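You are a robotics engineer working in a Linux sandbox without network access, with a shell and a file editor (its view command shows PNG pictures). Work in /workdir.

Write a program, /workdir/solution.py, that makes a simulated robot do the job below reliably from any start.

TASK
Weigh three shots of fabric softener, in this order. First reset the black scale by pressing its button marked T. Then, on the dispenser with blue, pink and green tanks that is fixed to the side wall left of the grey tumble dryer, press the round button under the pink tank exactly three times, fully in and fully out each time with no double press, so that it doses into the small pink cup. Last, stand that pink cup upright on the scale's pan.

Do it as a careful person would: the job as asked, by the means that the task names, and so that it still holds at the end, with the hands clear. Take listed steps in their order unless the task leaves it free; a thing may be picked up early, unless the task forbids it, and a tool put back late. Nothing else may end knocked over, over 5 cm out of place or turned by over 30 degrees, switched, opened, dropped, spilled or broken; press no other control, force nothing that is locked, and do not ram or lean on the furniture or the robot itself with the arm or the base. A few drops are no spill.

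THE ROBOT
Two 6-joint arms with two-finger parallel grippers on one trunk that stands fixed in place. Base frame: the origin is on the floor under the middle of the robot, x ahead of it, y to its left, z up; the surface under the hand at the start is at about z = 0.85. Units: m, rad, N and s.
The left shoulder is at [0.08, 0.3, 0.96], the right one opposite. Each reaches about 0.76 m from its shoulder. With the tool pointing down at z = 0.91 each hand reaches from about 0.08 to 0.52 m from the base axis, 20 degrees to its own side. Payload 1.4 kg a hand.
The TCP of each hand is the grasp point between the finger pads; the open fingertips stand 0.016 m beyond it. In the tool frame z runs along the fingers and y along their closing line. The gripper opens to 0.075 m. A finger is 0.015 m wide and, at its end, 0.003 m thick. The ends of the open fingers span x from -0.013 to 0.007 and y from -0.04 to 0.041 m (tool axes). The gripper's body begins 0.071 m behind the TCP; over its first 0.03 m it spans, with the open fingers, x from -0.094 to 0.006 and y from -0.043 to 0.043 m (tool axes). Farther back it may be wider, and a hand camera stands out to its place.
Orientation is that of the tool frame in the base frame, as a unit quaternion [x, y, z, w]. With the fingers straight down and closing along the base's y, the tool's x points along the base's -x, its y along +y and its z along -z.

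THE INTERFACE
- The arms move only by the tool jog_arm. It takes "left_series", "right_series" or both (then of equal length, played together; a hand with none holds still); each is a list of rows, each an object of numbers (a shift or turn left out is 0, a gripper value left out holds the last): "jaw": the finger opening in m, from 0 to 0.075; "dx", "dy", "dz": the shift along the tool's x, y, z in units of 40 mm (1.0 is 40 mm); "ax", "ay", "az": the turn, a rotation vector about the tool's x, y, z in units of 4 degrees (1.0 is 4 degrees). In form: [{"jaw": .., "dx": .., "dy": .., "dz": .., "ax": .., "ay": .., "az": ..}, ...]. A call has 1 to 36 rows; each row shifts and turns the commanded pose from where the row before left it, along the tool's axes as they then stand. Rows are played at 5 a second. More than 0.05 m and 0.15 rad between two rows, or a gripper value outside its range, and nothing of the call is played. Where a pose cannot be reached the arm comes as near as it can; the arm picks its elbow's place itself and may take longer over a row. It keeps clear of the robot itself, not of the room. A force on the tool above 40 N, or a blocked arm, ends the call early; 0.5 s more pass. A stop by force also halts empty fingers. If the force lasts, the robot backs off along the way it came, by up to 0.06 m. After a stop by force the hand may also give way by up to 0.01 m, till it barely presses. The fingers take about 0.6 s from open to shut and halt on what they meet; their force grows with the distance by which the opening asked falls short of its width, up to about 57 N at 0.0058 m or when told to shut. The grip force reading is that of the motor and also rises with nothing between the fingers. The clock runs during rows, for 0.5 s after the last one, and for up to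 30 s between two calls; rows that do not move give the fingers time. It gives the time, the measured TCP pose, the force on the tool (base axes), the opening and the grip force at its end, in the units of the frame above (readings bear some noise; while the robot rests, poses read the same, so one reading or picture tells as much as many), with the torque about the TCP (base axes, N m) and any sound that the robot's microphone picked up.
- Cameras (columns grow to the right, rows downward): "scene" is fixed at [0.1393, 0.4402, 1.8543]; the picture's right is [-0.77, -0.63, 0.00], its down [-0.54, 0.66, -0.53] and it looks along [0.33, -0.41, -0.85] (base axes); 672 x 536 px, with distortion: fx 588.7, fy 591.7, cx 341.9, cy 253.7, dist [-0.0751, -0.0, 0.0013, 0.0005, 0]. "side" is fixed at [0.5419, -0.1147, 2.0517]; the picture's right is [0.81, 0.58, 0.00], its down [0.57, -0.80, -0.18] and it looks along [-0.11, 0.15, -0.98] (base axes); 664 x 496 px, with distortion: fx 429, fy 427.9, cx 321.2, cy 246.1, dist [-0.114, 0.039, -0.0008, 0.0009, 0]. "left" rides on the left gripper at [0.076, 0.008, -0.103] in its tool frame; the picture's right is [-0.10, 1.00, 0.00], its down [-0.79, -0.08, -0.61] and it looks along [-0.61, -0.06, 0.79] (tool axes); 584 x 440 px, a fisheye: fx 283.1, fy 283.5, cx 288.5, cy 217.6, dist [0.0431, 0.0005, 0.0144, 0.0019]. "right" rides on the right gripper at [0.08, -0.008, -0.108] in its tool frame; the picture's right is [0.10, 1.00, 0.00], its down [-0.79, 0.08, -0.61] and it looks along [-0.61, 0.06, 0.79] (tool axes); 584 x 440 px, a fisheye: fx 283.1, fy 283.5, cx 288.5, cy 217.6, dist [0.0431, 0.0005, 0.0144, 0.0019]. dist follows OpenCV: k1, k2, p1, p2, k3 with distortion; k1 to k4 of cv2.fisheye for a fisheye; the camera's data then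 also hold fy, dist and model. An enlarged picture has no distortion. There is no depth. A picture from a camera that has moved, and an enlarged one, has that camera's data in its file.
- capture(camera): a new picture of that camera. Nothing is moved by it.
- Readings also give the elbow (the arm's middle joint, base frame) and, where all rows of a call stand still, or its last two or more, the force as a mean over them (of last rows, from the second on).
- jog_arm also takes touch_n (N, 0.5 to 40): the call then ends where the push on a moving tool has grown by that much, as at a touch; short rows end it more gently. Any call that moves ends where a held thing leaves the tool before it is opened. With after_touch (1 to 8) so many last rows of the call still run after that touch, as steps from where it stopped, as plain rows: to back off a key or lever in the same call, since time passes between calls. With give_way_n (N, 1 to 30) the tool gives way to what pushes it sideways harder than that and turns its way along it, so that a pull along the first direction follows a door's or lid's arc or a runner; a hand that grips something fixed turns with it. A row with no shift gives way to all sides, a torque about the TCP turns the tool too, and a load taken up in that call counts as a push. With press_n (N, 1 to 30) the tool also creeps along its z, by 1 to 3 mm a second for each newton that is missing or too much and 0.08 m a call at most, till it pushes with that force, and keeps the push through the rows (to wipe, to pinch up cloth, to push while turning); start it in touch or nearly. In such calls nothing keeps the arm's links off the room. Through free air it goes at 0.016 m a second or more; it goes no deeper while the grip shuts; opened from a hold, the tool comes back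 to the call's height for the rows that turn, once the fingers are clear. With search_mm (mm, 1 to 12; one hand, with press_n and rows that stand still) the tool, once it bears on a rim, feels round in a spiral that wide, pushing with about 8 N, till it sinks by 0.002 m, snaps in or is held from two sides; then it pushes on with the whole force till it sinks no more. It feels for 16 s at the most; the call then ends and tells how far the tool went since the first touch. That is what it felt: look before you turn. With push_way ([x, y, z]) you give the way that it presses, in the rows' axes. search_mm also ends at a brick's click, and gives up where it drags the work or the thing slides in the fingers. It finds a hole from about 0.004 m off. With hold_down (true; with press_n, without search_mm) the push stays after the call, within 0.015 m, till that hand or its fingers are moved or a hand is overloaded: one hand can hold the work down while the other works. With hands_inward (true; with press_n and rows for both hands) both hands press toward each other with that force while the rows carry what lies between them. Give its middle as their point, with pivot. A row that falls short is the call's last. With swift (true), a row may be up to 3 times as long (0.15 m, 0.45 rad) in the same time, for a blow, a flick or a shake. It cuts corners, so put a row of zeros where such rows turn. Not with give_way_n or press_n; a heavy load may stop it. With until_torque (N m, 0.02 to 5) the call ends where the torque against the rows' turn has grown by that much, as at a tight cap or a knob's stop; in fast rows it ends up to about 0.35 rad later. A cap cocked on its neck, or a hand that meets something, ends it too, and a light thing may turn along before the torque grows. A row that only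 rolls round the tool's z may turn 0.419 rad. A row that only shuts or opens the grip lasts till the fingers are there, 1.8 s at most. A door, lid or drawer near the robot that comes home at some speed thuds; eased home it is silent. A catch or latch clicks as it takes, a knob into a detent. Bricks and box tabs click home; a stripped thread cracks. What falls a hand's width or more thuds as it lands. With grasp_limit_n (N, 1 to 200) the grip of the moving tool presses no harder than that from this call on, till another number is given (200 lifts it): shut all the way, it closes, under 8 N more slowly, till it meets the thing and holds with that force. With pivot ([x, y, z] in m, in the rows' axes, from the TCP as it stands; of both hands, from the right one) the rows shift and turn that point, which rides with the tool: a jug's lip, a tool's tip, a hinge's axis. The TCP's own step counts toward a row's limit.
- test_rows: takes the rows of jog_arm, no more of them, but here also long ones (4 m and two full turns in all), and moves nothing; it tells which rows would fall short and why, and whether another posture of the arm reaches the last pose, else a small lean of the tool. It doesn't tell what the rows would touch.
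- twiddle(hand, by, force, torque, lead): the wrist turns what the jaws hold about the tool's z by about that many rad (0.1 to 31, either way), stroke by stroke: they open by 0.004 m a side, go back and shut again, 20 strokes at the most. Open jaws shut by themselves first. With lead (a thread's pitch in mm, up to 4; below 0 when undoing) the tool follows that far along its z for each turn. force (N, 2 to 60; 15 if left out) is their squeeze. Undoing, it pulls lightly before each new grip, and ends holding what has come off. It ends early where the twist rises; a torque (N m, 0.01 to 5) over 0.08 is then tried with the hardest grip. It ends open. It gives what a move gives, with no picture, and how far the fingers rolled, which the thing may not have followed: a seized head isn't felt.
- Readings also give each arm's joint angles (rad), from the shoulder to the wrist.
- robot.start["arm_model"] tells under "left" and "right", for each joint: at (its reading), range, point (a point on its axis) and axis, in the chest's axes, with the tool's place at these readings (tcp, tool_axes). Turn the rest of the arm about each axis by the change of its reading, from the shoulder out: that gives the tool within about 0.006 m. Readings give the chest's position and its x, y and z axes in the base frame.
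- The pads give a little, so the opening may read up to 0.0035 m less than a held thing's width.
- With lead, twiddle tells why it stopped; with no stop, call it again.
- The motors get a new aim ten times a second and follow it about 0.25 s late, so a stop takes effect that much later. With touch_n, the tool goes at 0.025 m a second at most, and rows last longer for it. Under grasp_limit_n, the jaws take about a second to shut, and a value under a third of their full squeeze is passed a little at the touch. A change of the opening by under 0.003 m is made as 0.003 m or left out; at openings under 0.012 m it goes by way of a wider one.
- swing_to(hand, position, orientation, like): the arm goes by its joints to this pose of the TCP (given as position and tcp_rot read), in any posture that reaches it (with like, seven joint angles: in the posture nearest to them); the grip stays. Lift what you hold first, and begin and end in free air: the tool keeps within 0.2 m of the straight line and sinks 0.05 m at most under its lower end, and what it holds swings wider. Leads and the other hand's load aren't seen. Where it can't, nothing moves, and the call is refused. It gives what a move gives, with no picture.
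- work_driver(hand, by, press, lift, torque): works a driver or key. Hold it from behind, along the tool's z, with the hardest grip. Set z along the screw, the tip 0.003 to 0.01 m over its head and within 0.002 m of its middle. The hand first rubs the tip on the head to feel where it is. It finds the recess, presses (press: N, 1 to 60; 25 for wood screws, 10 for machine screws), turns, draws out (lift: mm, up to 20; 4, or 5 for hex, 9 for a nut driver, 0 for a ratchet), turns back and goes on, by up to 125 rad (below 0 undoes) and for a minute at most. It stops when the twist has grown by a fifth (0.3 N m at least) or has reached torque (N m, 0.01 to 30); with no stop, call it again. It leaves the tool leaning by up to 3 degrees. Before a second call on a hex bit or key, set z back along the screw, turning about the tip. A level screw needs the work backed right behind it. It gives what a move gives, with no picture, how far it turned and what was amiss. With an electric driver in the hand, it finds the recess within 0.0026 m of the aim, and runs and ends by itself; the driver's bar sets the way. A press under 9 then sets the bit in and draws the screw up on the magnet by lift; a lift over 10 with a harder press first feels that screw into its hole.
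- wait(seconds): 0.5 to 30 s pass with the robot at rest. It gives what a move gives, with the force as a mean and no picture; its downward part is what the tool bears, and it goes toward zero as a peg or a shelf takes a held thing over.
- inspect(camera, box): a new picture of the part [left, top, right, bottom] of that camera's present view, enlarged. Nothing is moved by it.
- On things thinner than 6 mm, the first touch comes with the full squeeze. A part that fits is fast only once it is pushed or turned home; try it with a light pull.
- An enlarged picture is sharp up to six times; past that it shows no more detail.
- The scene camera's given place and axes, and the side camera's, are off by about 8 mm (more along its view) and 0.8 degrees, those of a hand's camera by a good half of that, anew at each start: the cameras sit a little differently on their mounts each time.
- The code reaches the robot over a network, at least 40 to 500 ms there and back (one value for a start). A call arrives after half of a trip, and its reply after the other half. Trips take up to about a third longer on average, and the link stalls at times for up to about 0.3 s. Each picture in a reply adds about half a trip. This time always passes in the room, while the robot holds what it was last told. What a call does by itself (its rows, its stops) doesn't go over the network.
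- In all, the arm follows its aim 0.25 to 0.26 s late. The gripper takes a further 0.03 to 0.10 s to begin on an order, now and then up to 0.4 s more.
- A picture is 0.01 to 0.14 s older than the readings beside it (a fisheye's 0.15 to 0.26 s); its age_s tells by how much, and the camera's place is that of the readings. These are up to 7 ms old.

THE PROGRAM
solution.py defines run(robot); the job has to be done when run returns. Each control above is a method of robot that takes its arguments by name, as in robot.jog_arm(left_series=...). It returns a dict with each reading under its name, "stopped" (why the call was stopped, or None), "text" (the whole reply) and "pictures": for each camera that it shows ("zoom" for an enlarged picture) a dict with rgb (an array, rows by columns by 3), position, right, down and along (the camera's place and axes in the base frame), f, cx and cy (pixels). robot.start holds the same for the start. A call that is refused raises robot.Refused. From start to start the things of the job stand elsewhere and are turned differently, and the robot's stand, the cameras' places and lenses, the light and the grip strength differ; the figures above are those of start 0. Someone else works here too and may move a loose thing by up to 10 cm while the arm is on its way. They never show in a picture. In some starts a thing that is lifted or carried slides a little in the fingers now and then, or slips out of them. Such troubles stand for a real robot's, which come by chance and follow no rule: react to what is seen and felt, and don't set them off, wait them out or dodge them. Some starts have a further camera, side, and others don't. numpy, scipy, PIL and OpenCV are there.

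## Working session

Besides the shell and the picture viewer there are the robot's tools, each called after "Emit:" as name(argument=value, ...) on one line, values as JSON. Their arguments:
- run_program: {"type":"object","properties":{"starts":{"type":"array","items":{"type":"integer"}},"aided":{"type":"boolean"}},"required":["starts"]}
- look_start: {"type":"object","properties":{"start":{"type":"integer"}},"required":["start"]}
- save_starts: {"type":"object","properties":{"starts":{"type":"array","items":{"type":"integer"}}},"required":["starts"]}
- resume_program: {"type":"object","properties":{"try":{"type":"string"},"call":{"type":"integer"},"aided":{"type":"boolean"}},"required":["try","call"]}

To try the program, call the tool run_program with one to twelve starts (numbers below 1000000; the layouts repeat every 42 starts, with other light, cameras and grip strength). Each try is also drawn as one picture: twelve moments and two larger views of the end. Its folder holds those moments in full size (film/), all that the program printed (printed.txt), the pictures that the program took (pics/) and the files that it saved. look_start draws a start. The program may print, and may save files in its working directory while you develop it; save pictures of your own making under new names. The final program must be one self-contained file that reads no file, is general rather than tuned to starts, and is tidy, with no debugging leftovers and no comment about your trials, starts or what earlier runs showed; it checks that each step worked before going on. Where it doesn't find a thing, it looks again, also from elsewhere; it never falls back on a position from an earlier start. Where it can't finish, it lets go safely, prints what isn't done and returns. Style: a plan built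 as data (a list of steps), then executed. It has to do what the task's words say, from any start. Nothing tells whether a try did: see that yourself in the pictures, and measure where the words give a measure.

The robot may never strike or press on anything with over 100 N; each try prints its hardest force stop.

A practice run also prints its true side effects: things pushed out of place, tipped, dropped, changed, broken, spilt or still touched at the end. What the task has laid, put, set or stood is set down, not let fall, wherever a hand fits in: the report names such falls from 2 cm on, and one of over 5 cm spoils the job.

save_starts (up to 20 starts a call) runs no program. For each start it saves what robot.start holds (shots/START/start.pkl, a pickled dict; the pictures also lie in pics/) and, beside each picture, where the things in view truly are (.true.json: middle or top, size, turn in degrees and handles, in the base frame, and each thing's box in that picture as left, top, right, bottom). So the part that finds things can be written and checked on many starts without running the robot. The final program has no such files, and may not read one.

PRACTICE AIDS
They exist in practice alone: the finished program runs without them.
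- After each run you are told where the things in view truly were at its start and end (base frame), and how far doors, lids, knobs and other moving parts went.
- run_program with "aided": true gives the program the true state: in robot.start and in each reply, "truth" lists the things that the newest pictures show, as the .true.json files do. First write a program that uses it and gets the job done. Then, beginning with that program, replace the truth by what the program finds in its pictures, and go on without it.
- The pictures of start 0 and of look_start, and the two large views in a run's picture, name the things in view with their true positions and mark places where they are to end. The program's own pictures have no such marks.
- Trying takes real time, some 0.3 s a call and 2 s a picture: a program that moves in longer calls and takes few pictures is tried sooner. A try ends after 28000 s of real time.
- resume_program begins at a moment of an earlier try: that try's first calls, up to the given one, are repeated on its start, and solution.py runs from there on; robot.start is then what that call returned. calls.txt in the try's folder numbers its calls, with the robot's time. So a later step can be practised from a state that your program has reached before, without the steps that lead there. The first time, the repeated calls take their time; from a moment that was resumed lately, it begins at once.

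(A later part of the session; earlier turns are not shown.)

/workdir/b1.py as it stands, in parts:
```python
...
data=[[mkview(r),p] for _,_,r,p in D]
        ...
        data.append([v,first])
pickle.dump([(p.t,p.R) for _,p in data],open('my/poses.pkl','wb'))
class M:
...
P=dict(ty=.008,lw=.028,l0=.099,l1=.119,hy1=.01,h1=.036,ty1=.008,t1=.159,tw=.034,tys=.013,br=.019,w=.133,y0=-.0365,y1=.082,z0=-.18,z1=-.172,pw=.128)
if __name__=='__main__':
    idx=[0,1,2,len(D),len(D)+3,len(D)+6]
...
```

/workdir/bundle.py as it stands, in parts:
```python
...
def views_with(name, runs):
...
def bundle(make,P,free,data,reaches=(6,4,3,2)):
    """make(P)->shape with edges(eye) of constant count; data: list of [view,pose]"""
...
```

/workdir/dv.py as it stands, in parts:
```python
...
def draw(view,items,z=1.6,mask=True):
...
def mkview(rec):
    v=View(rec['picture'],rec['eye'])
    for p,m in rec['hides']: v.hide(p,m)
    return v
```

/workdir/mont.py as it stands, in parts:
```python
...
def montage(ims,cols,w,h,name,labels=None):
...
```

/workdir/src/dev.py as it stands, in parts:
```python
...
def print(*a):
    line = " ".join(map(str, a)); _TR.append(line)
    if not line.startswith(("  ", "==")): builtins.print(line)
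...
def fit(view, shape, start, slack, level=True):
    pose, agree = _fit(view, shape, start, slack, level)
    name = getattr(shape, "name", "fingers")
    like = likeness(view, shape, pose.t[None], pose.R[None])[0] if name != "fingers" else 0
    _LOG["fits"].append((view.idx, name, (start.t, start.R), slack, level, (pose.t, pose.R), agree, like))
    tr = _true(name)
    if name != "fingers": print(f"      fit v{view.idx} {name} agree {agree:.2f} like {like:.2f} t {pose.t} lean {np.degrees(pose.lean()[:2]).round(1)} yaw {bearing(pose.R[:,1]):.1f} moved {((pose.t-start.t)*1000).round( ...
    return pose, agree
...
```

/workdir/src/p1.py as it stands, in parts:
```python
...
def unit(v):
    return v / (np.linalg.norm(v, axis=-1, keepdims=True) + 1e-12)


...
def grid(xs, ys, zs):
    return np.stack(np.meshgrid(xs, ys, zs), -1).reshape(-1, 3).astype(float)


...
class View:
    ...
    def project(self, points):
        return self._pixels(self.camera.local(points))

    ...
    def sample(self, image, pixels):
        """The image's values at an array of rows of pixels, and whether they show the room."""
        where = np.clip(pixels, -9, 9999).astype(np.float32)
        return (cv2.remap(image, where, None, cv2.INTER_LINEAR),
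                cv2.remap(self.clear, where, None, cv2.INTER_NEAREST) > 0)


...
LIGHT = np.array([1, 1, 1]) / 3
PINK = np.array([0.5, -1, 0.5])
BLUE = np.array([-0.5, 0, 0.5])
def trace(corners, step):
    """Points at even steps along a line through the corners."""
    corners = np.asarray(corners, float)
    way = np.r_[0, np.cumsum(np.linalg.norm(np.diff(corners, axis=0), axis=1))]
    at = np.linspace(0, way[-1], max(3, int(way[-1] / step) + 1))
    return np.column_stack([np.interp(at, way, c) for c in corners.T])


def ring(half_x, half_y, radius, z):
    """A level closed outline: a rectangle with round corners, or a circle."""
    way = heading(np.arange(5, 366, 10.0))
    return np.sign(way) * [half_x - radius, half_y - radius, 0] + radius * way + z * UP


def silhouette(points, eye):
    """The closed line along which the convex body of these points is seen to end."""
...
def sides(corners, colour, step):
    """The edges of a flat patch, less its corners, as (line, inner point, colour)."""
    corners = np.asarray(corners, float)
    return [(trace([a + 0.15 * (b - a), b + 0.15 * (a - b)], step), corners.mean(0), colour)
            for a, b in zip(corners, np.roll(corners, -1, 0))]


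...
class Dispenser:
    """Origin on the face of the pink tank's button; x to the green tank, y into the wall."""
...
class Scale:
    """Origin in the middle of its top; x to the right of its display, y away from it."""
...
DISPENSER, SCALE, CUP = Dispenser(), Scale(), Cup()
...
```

View /workdir/my/s0.png

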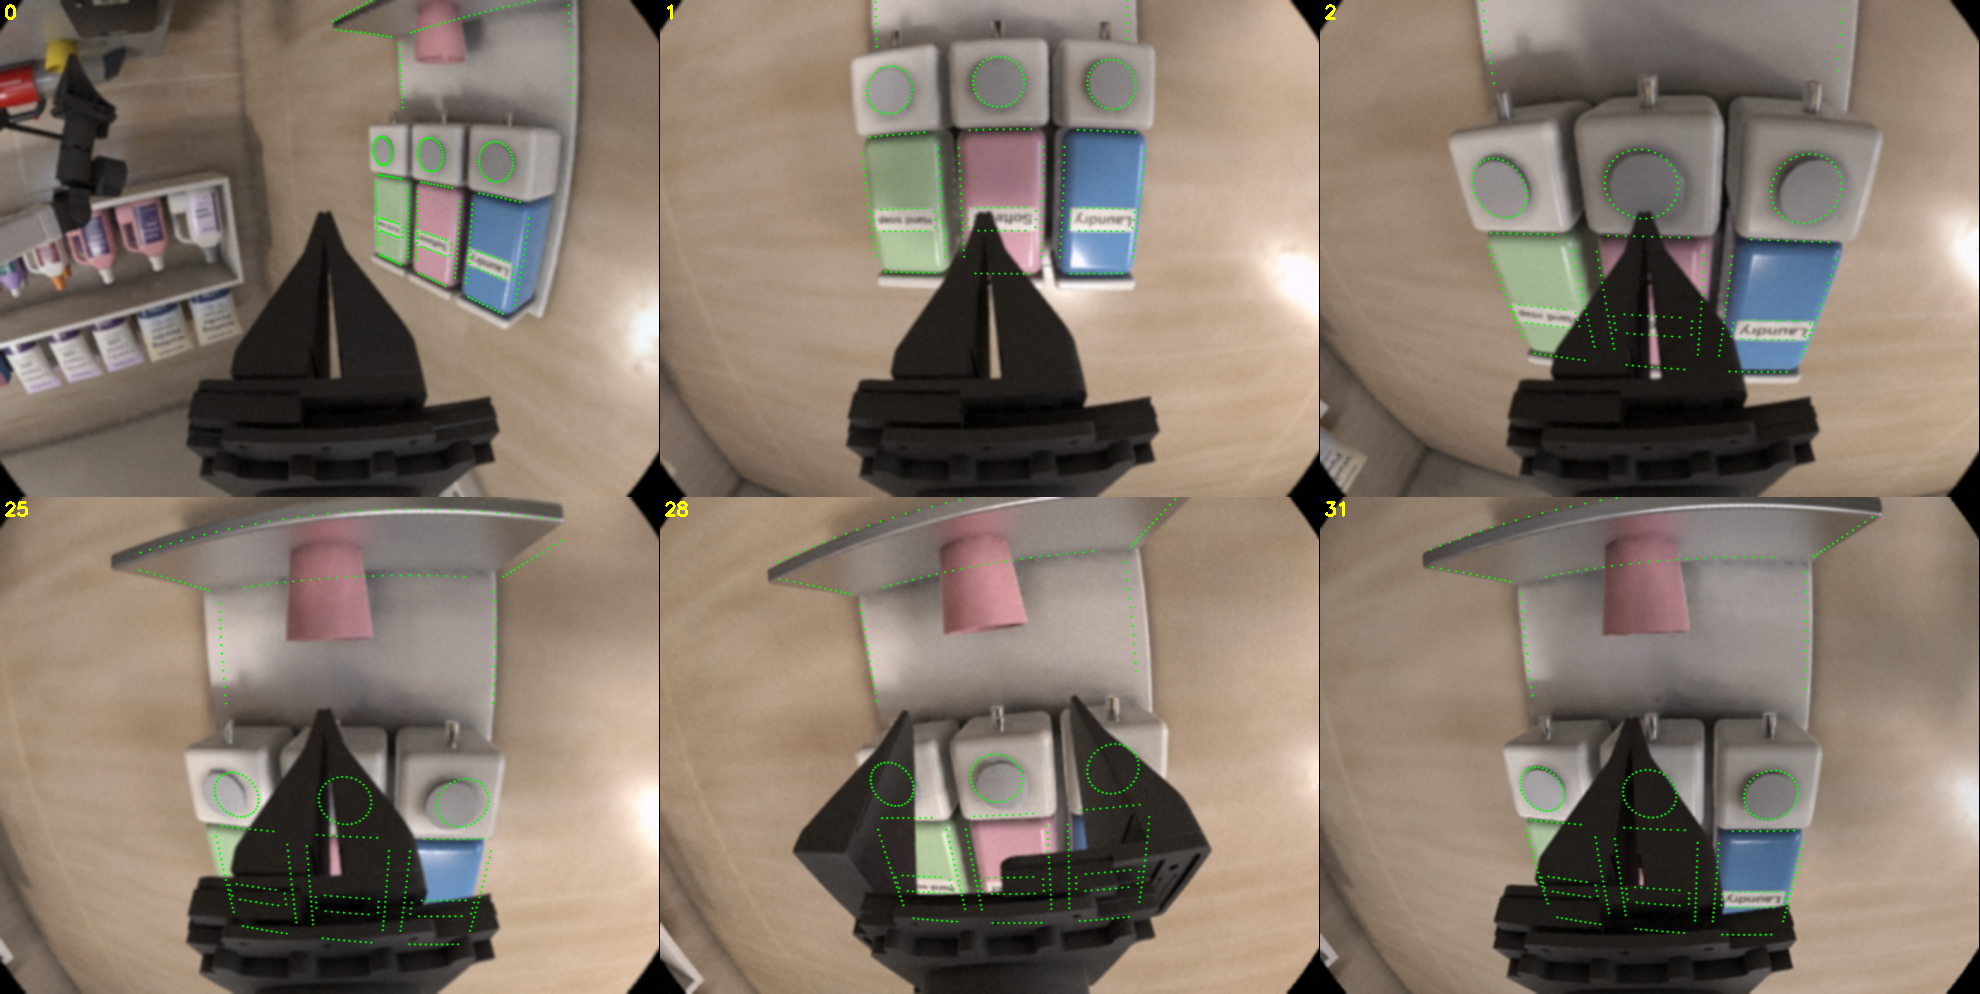

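```bash
cd /workdir && cat > b2.py <<'E'
from b1 import *
def prism(hx,y0,y1,r,levels):
    return np.vstack([ring(hx-i,(y1-y0)/2-i,max(r-i,1e-4),z)+[0,(y0+y1)/2,0] for i,z in levels])
class M2:
    def __init__(s,P): s.P=P
    def edges(s,eye):
        P=s.P; out=[]; both=[LIGHT,-LIGHT]
        tank=prism(P['tw'],P['ty'],0.075,P['tr'],[(0,P['h1']+.001),(0,P['t1'])])
        r=P['hr']; house=prism(P['hw'],P['hy'],0.08,r,[(r*.9,P['h0']),(r*.3,P['h0']+.3*r),(0,P['h0']+r),(0,P['h1']-r),(r*.3,P['h1']-.3*r),(r*.9,P['h1'])])
        for x,(pink,blue) in Dispenser.TANKS.items():
            hue=1.5*unit(pink*PINK+2*blue*BLUE)
            label=[[x+a,P['ty'],z] for a,z in ((-P['lw'],P['l0']),(P['lw'],P['l0']),(P['lw'],P['l1']),(-P['lw'],P['l1']))]
            out+=sides(label,-hue,0.005)
            out.append((trace(silhouette(tank+[x,0,0],eye),.006),np.array([x,.03,.09]),hue))
            out.append((trace(silhouette(house+[x,0,0],eye),.005),np.array([x,.03,0]),both))
            b=ring(P['br'],P['br'],P['br'],0)[:,[0,2,1]]+[x,0,0]
            out.append((b,b.mean(0),both))
        w,y0,y1,z0,z1=P['w'],P['y0'],P['y1'],P['z0'],P['z1']
        out.append((trace(silhouette(grid([-w,w],[y0,y1],[z0,z1]),eye),.008),np.array([0,.02,z1]),both))
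        for sg in (-1,1):
            out.append((trace([[sg*P['pw'],y1,-.16],[sg*P['pw'],y1,-.06]],.008),np.array([0,y1,-.1]),both))
        return out
P=dict(ty=.008,lw=.028,l0=.099,l1=.119,h1=.034,h0=-.035,hy=.006,hw=.038,hr=.008,t1=.159,tw=.034,tr=.008,br=.018,w=.133,y0=-.0365,y1=.082,z0=-.18,z1=-.172,pw=.133)
if __name__=='__main__':
    for d in data: d[1]=fit(d[0],M2(P),d[1],[.02,.02,.02,.05,.05,.1])[0]
    P=bundle(M2,P,[k for k in P if k!='z1'],data,(5,4,3,2,2))
    pickle.dump((P,[(p.t,p.R) for _,p in data]),open('my/poses.pkl','wb'))
    idx=[0,1,2,len(D),len(D)+3,len(D)+6]
    montage([draw(data[i][0],[(M2(P),data[i][1],(0,255,0))],mask=False) for i in idx],3,660,497,'my/s0.png',[str(i) for i in idx])
    print([round(fit(v,M2(P),p,[.02,.02,.02,.05,.05,.1])[1],2) for v,p in data])
E
time python3 b2.py
```

```text
25
5 14901 med 0.394 {'ty': np.float64(8.0), 'lw': np.float64(27.9), 'l0': np.float64(98.3), 'l1': np.float64(118.8), 'h1': np.float64(34.2), 'h0': np.float64(-35.7), 'hy': np.float64(6.6), 'hw': np.float64(38.3), 'hr': np.float64(7.5), 't1': np.float64(158.0), 'tw': np.float64(34.0), 'tr': np.float64(8.6), 'br': np.float64(18.6), 'w': np.float64(133.2), 'y0': np.float64(-34.3), 'y1': np.float64(87.2), 'z0': np.float64(-182.0), 'pw': np.float64(135.0)}
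4 14763 med 0.34 {'ty': np.float64(8.1), 'lw': np.float64(27.9), 'l0': np.float64(98.3), 'l1': np.float64(118.9), 'h1': np.float64(34.2), 'h0': np.float64(-35.9), 'hy': np.float64(6.5), 'hw': np.float64(38.3), 'hr': np.float64(7.5), 't1': np.float64(158.0), 'tw': np.float64(34.1), 'tr': np.float64(8.8), 'br': np.float64(18.6), 'w': np.float64(132.9), 'y0': np.float64(-34.2), 'y1': np.float64(87.6), 'z0': np.float64(-182.4), 'pw': np.float64(135.3)}
3 14514 med 0.3 {'ty': np.float64(8.3), 'lw': np.float64(27.9), 'l0': np.float64(98.4), 'l1': np.float64(119.0), 'h1': np.float64(34.2), 'h0': np.float64(-36.0), 'hy': np.float64(6.5), 'hw': np.float64(38.3), 'hr': np.float64(7.6), 't1': np.float64(158.1), 'tw': np.float64(34.3), 'tr': np.float64(8.8), 'br': np.float64(18.6), 'w': np.float64(132.9), 'y0': np.float64(-34.2), 'y1': np.float64(87.6), 'z0': np.float64(-182.6), 'pw': np.float64(135.3)}
2 14197 med 0.26 {'ty': np.float64(8.4), 'lw': np.float64(27.9), 'l0': np.float64(98.5), 'l1': np.float64(119.1), 'h1': np.float64(34.1), 'h0': np.float64(-36.0), 'hy': np.float64(6.5), 'hw': np.float64(38.3), 'hr': np.float64(7.6), 't1': np.float64(158.2), 'tw': np.float64(34.5), 'tr': np.float64(9.3), 'br': np.float64(18.5), 'w': np.float64(132.9), 'y0': np.float64(-34.2), 'y1': np.float64(87.6), 'z0': np.float64(-182.8), 'pw': np.float64(135.3)}
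2 14150 med 0.249 {'ty': np.float64(8.5), 'lw': np.float64(27.9), 'l0': np.float64(98.5), 'l1': np.float64(119.1), 'h1': np.float64(34.1), 'h0': np.float64(-36.1), 'hy': np.float64(6.5), 'hw': np.float64(38.3), 'hr': np.float64(7.6), 't1': np.float64(158.3), 'tw': np.float64(34.8), 'tr': np.float64(9.7), 'br': np.float64(18.5), 'w': np.float64(133.0), 'y0': np.float64(-34.1), 'y1': np.float64(87.6), 'z0': np.float64(-182.8), 'pw': np.float64(135.3)}
[np.float64(0.63), np.float64(0.65), np.float64(0.64), np.float64(0.65), np.float64(0.66), np.float64(0.64), np.float64(0.7), np.float64(0.66), np.float64(0.64), np.float64(0.69), np.float64(0.64), np.float64(0.7), np.float64(0.69), np.float64(0.7), np.float64(0.68), np.float64(0.61), np.float64(0.7), np.float64(0.66), np.float64(0.68), np.float64(0.7), np.float64(0.65), np.float64(0.79), np.float64(0.68), np.float64(0.67), np.float64(0.66), np.float64(0.72), np.float64(0.67), np.float64(0.74), np.float64(0.72), np.float64(0.75), np.float64(0.71), np.float64(0.74), np.float64(0.7), np.float64(0.75), np.float64(0.7)]
real	0m36.618s
user	0m37.665s
sys	0m0.353s
```

View /workdir/my/s0.png

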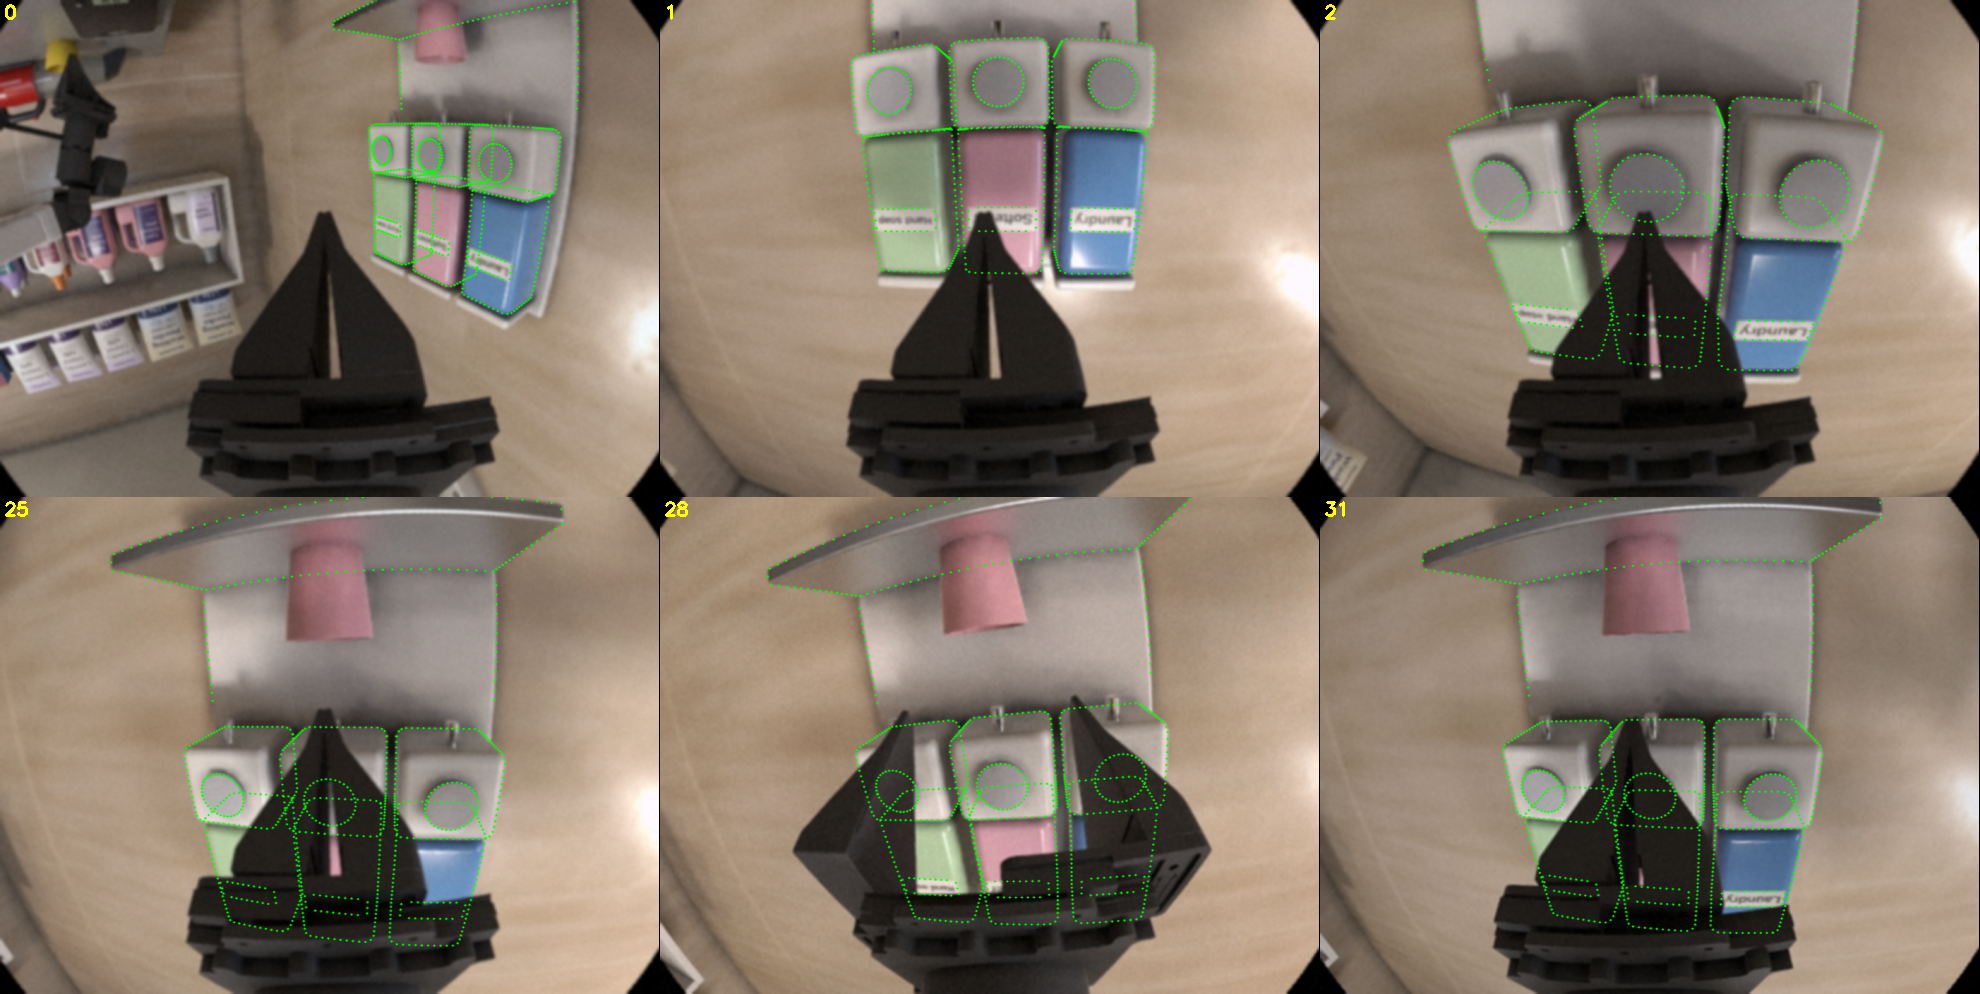

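```bash
cd /workdir && cat > b3.py <<'E'
from bundle import *
runs=['007_start2','008_start3','008_start15','008_start31','008_start21']
D=views_with('the scale',runs); print(len(D),[(r[4:],i) for r,i,_,_ in D])
data=[[mkview(r),p] for _,_,r,p in D]
def crop(v,p,items,z=3):
    im=draw(v,items,z=z,mask=False); c=(v.project(p(Scale.body))+.5)*z; lo=np.maximum(c.min(0)-40,0).astype(int); hi=(c.max(0)+40).astype(int)
    s=max(hi-lo); out=np.zeros((s,s,3),np.uint8); part=im[lo[1]:lo[1]+s,lo[0]:lo[0]+s]; out[:part.shape[0],:part.shape[1]]=np.clip(255*(part/255.)**.6,0,255); return out
if __name__=='__main__':
    idx=[1,2,5,6,12,13]
    montage([crop(*data[i],[(SCALE,data[i][1],(0,255,0))]) for i in idx],3,640,640,'my/s0.png',[str(i) for i in idx])
E
python3 b3.py
```

```text
31 [('start2', 1), ('start2', 2), ('start2', 3), ('start2', 13), ('start3', 1), ('start3', 2), ('start3', 3), ('start3', 13), ('start3', 21), ('start3', 22), ('start3', 25), ('start15', 1), ('start15', 2), ('start15', 3), ('start15', 13), ('start15', 21), ('start15', 22), ('start15', 23), ('start31', 1), ('start31', 2), ('start31', 3), ('start31', 17), ('start21', 1), ('start21', 2), ('start21', 3), ('start21', 4), ('start21', 5), ('start21', 15), ('start21', 23), ('start21', 24), ('start21', 27)]
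```

View /workdir/my/s0.png

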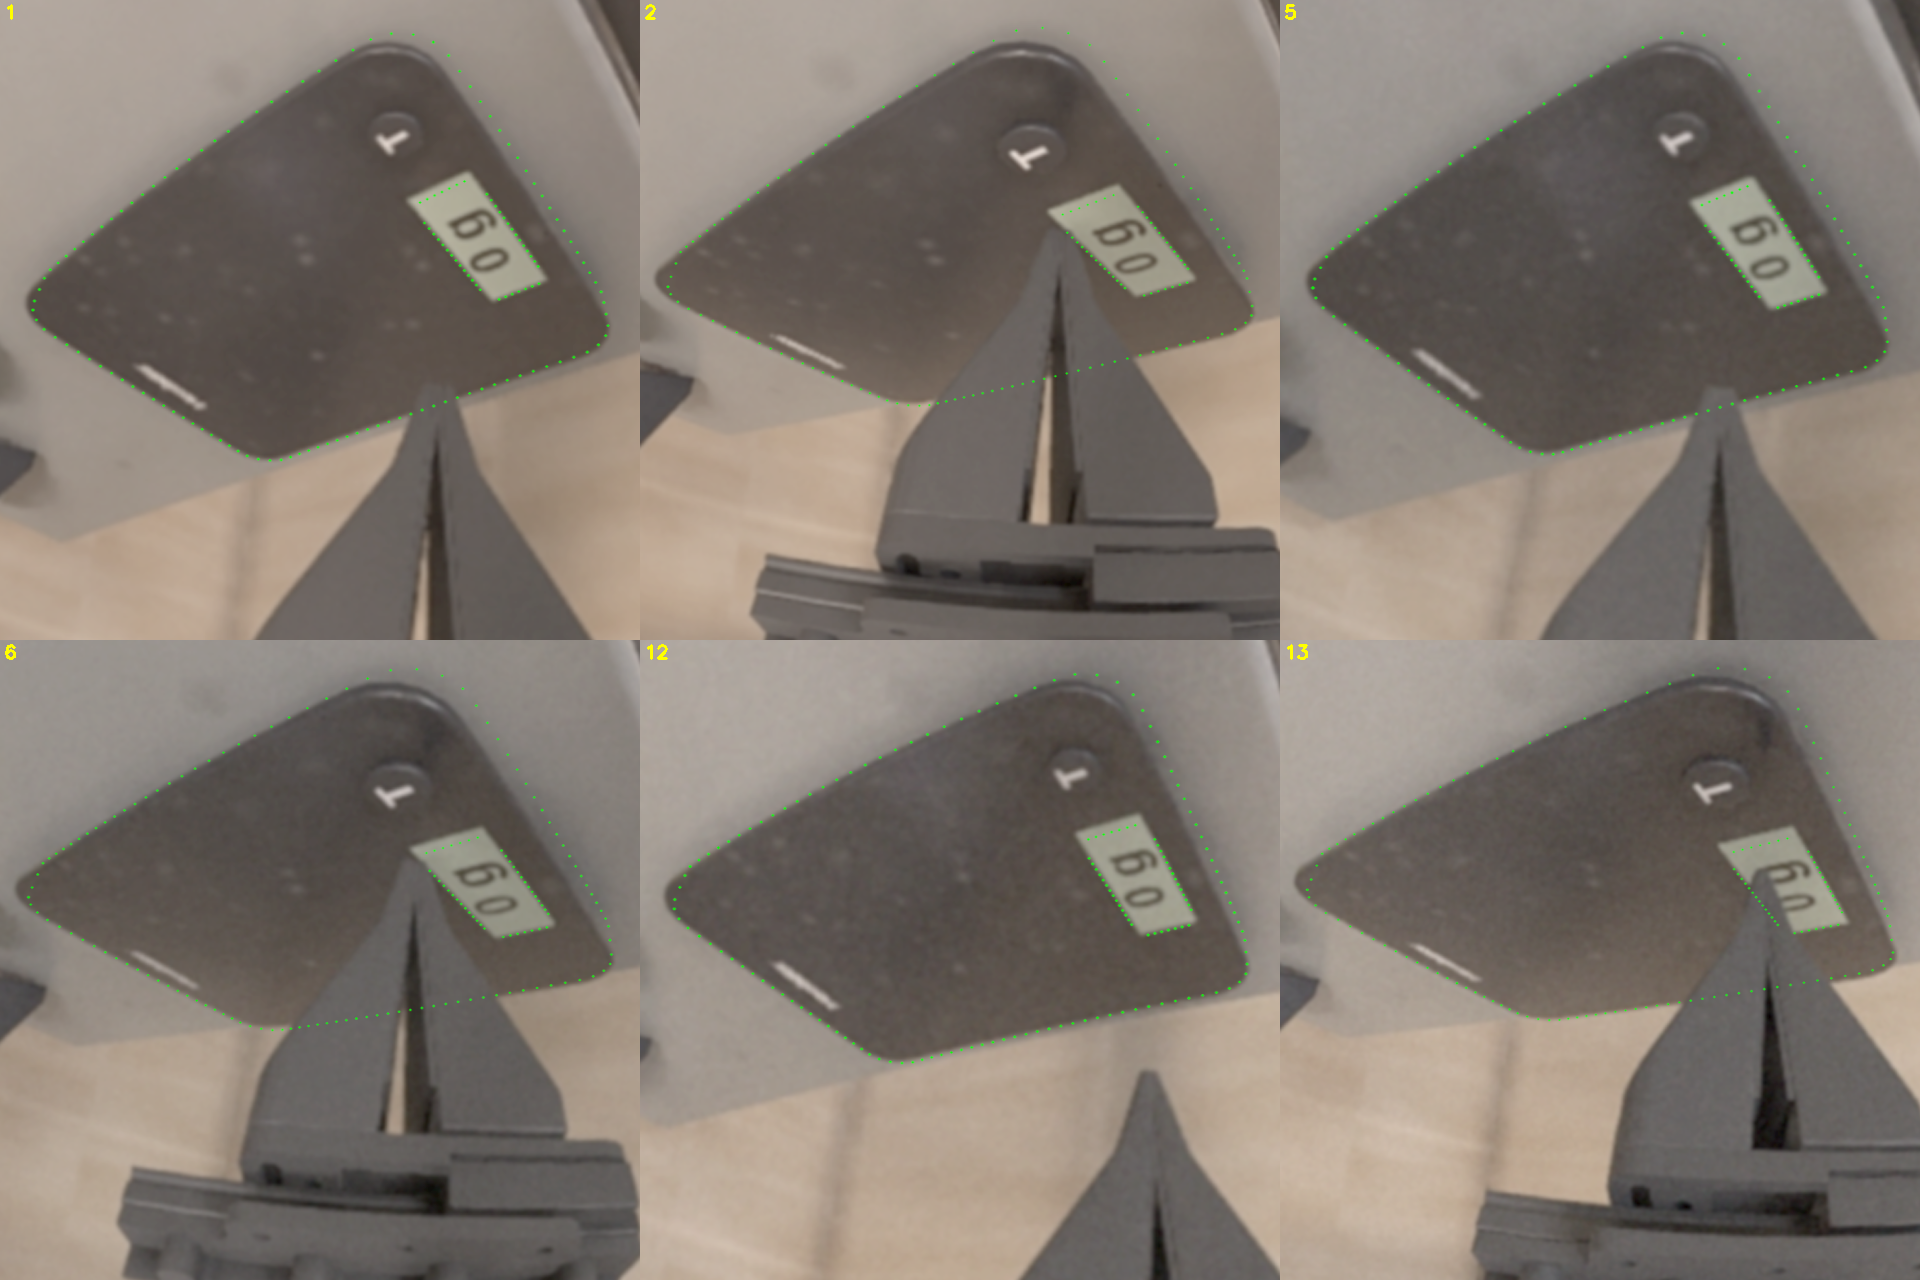

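```bash
cd /workdir && cat > b4.py <<'E'
from b3 import *
class M:
    def __init__(s,P): s.P=P
    def edges(s,eye):
        P=s.P
        body=np.vstack([ring(.085,P['hy'],P['r'],P['z1']),ring(.085,P['hy'],P['r'],P['z0'])])
        disp=[[P['x0'],P['y0'],0],[P['x1'],P['y0'],0],[P['x1'],P['y1'],0],[P['x0'],P['y1'],0]]
        b=ring(P['br'],P['br'],P['br'],0.003)+[P['bx'],P['by'],0]
        return [(trace(silhouette(body,eye),.007),np.zeros(3),-LIGHT)]+sides(disp,LIGHT,.003)
P=dict(hy=.11,r=.02,z1=-.001,z0=-.006,x0=-.03,x1=.03,y0=-.098,y1=-.072,br=.01,bx=.055,by=-.085)
for d in data: d[1]=fit(d[0],M(P),d[1],[.02,.02,.02,.05,.05,.1])[0]
P=bundle(M,P,['hy','r','z1','z0','x0','x1','y0','y1'],data,(5,4,3,2,2))
print([round(float(fit(v,M(P),p,[.02,.02,.02,.05,.05,.1])[1]),2) for v,p in data])
ims=[]
for i in (1,2,5,6,12,13,19,20):
    v,p=data[i]; xs,ys=np.meshgrid(np.arange(.035,.075,.0001),np.arange(-.065,-.105,-.0001))
    im=np.clip(v.sample(v.rgb,v.project(p(np.stack([xs,ys,0*xs+.003],-1))))[0]*2,0,255).astype(np.uint8); cv2.circle(im,(200,200),100,(0,255,0),1); cv2.circle(im,(200,200),2,(255,0,0),-1); ims.append(im)
montage(ims,4,300,300,'my/s0.png',['']*8)
E
python3 b4.py | sed 's/np.float64//g'
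```

```text
31 [('start2', 1), ('start2', 2), ('start2', 3), ('start2', 13), ('start3', 1), ('start3', 2), ('start3', 3), ('start3', 13), ('start3', 21), ('start3', 22), ('start3', 25), ('start15', 1), ('start15', 2), ('start15', 3), ('start15', 13), ('start15', 21), ('start15', 22), ('start15', 23), ('start31', 1), ('start31', 2), ('start31', 3), ('start31', 17), ('start21', 1), ('start21', 2), ('start21', 3), ('start21', 4), ('start21', 5), ('start21', 15), ('start21', 23), ('start21', 24), ('start21', 27)]
5 3957 med 0.131 {'hy': (109.4), 'r': (19.4), 'z1': (-0.9), 'z0': (-5.0), 'x0': (-31.1), 'x1': (30.0), 'y0': (-98.1), 'y1': (-73.3)}
4 3962 med 0.104 {'hy': (109.5), 'r': (19.5), 'z1': (-0.9), 'z0': (-5.1), 'x0': (-31.1), 'x1': (30.0), 'y0': (-98.2), 'y1': (-73.5)}
3 3963 med 0.101 {'hy': (109.6), 'r': (19.6), 'z1': (-0.9), 'z0': (-5.1), 'x0': (-31.1), 'x1': (30.0), 'y0': (-98.2), 'y1': (-73.5)}
2 3961 med 0.096 {'hy': (109.5), 'r': (19.5), 'z1': (-0.9), 'z0': (-5.2), 'x0': (-31.1), 'x1': (30.0), 'y0': (-98.2), 'y1': (-73.5)}
2 3959 med 0.095 {'hy': (109.6), 'r': (19.5), 'z1': (-0.9), 'z0': (-5.2), 'x0': (-31.1), 'x1': (30.0), 'y0': (-98.3), 'y1': (-73.6)}
[1.0, 1.0, 1.0, 1.0, 1.0, 1.0, 1.0, 0.99, 1.0, 1.0, 0.92, 1.0, 1.0, 1.0, 1.0, 1.0, 0.77, 0.74, 1.0, 1.0, 1.0, 1.0, 1.0, 1.0, 1.0, 1.0, 1.0, 1.0, 1.0, 1.0, 0.9]
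```

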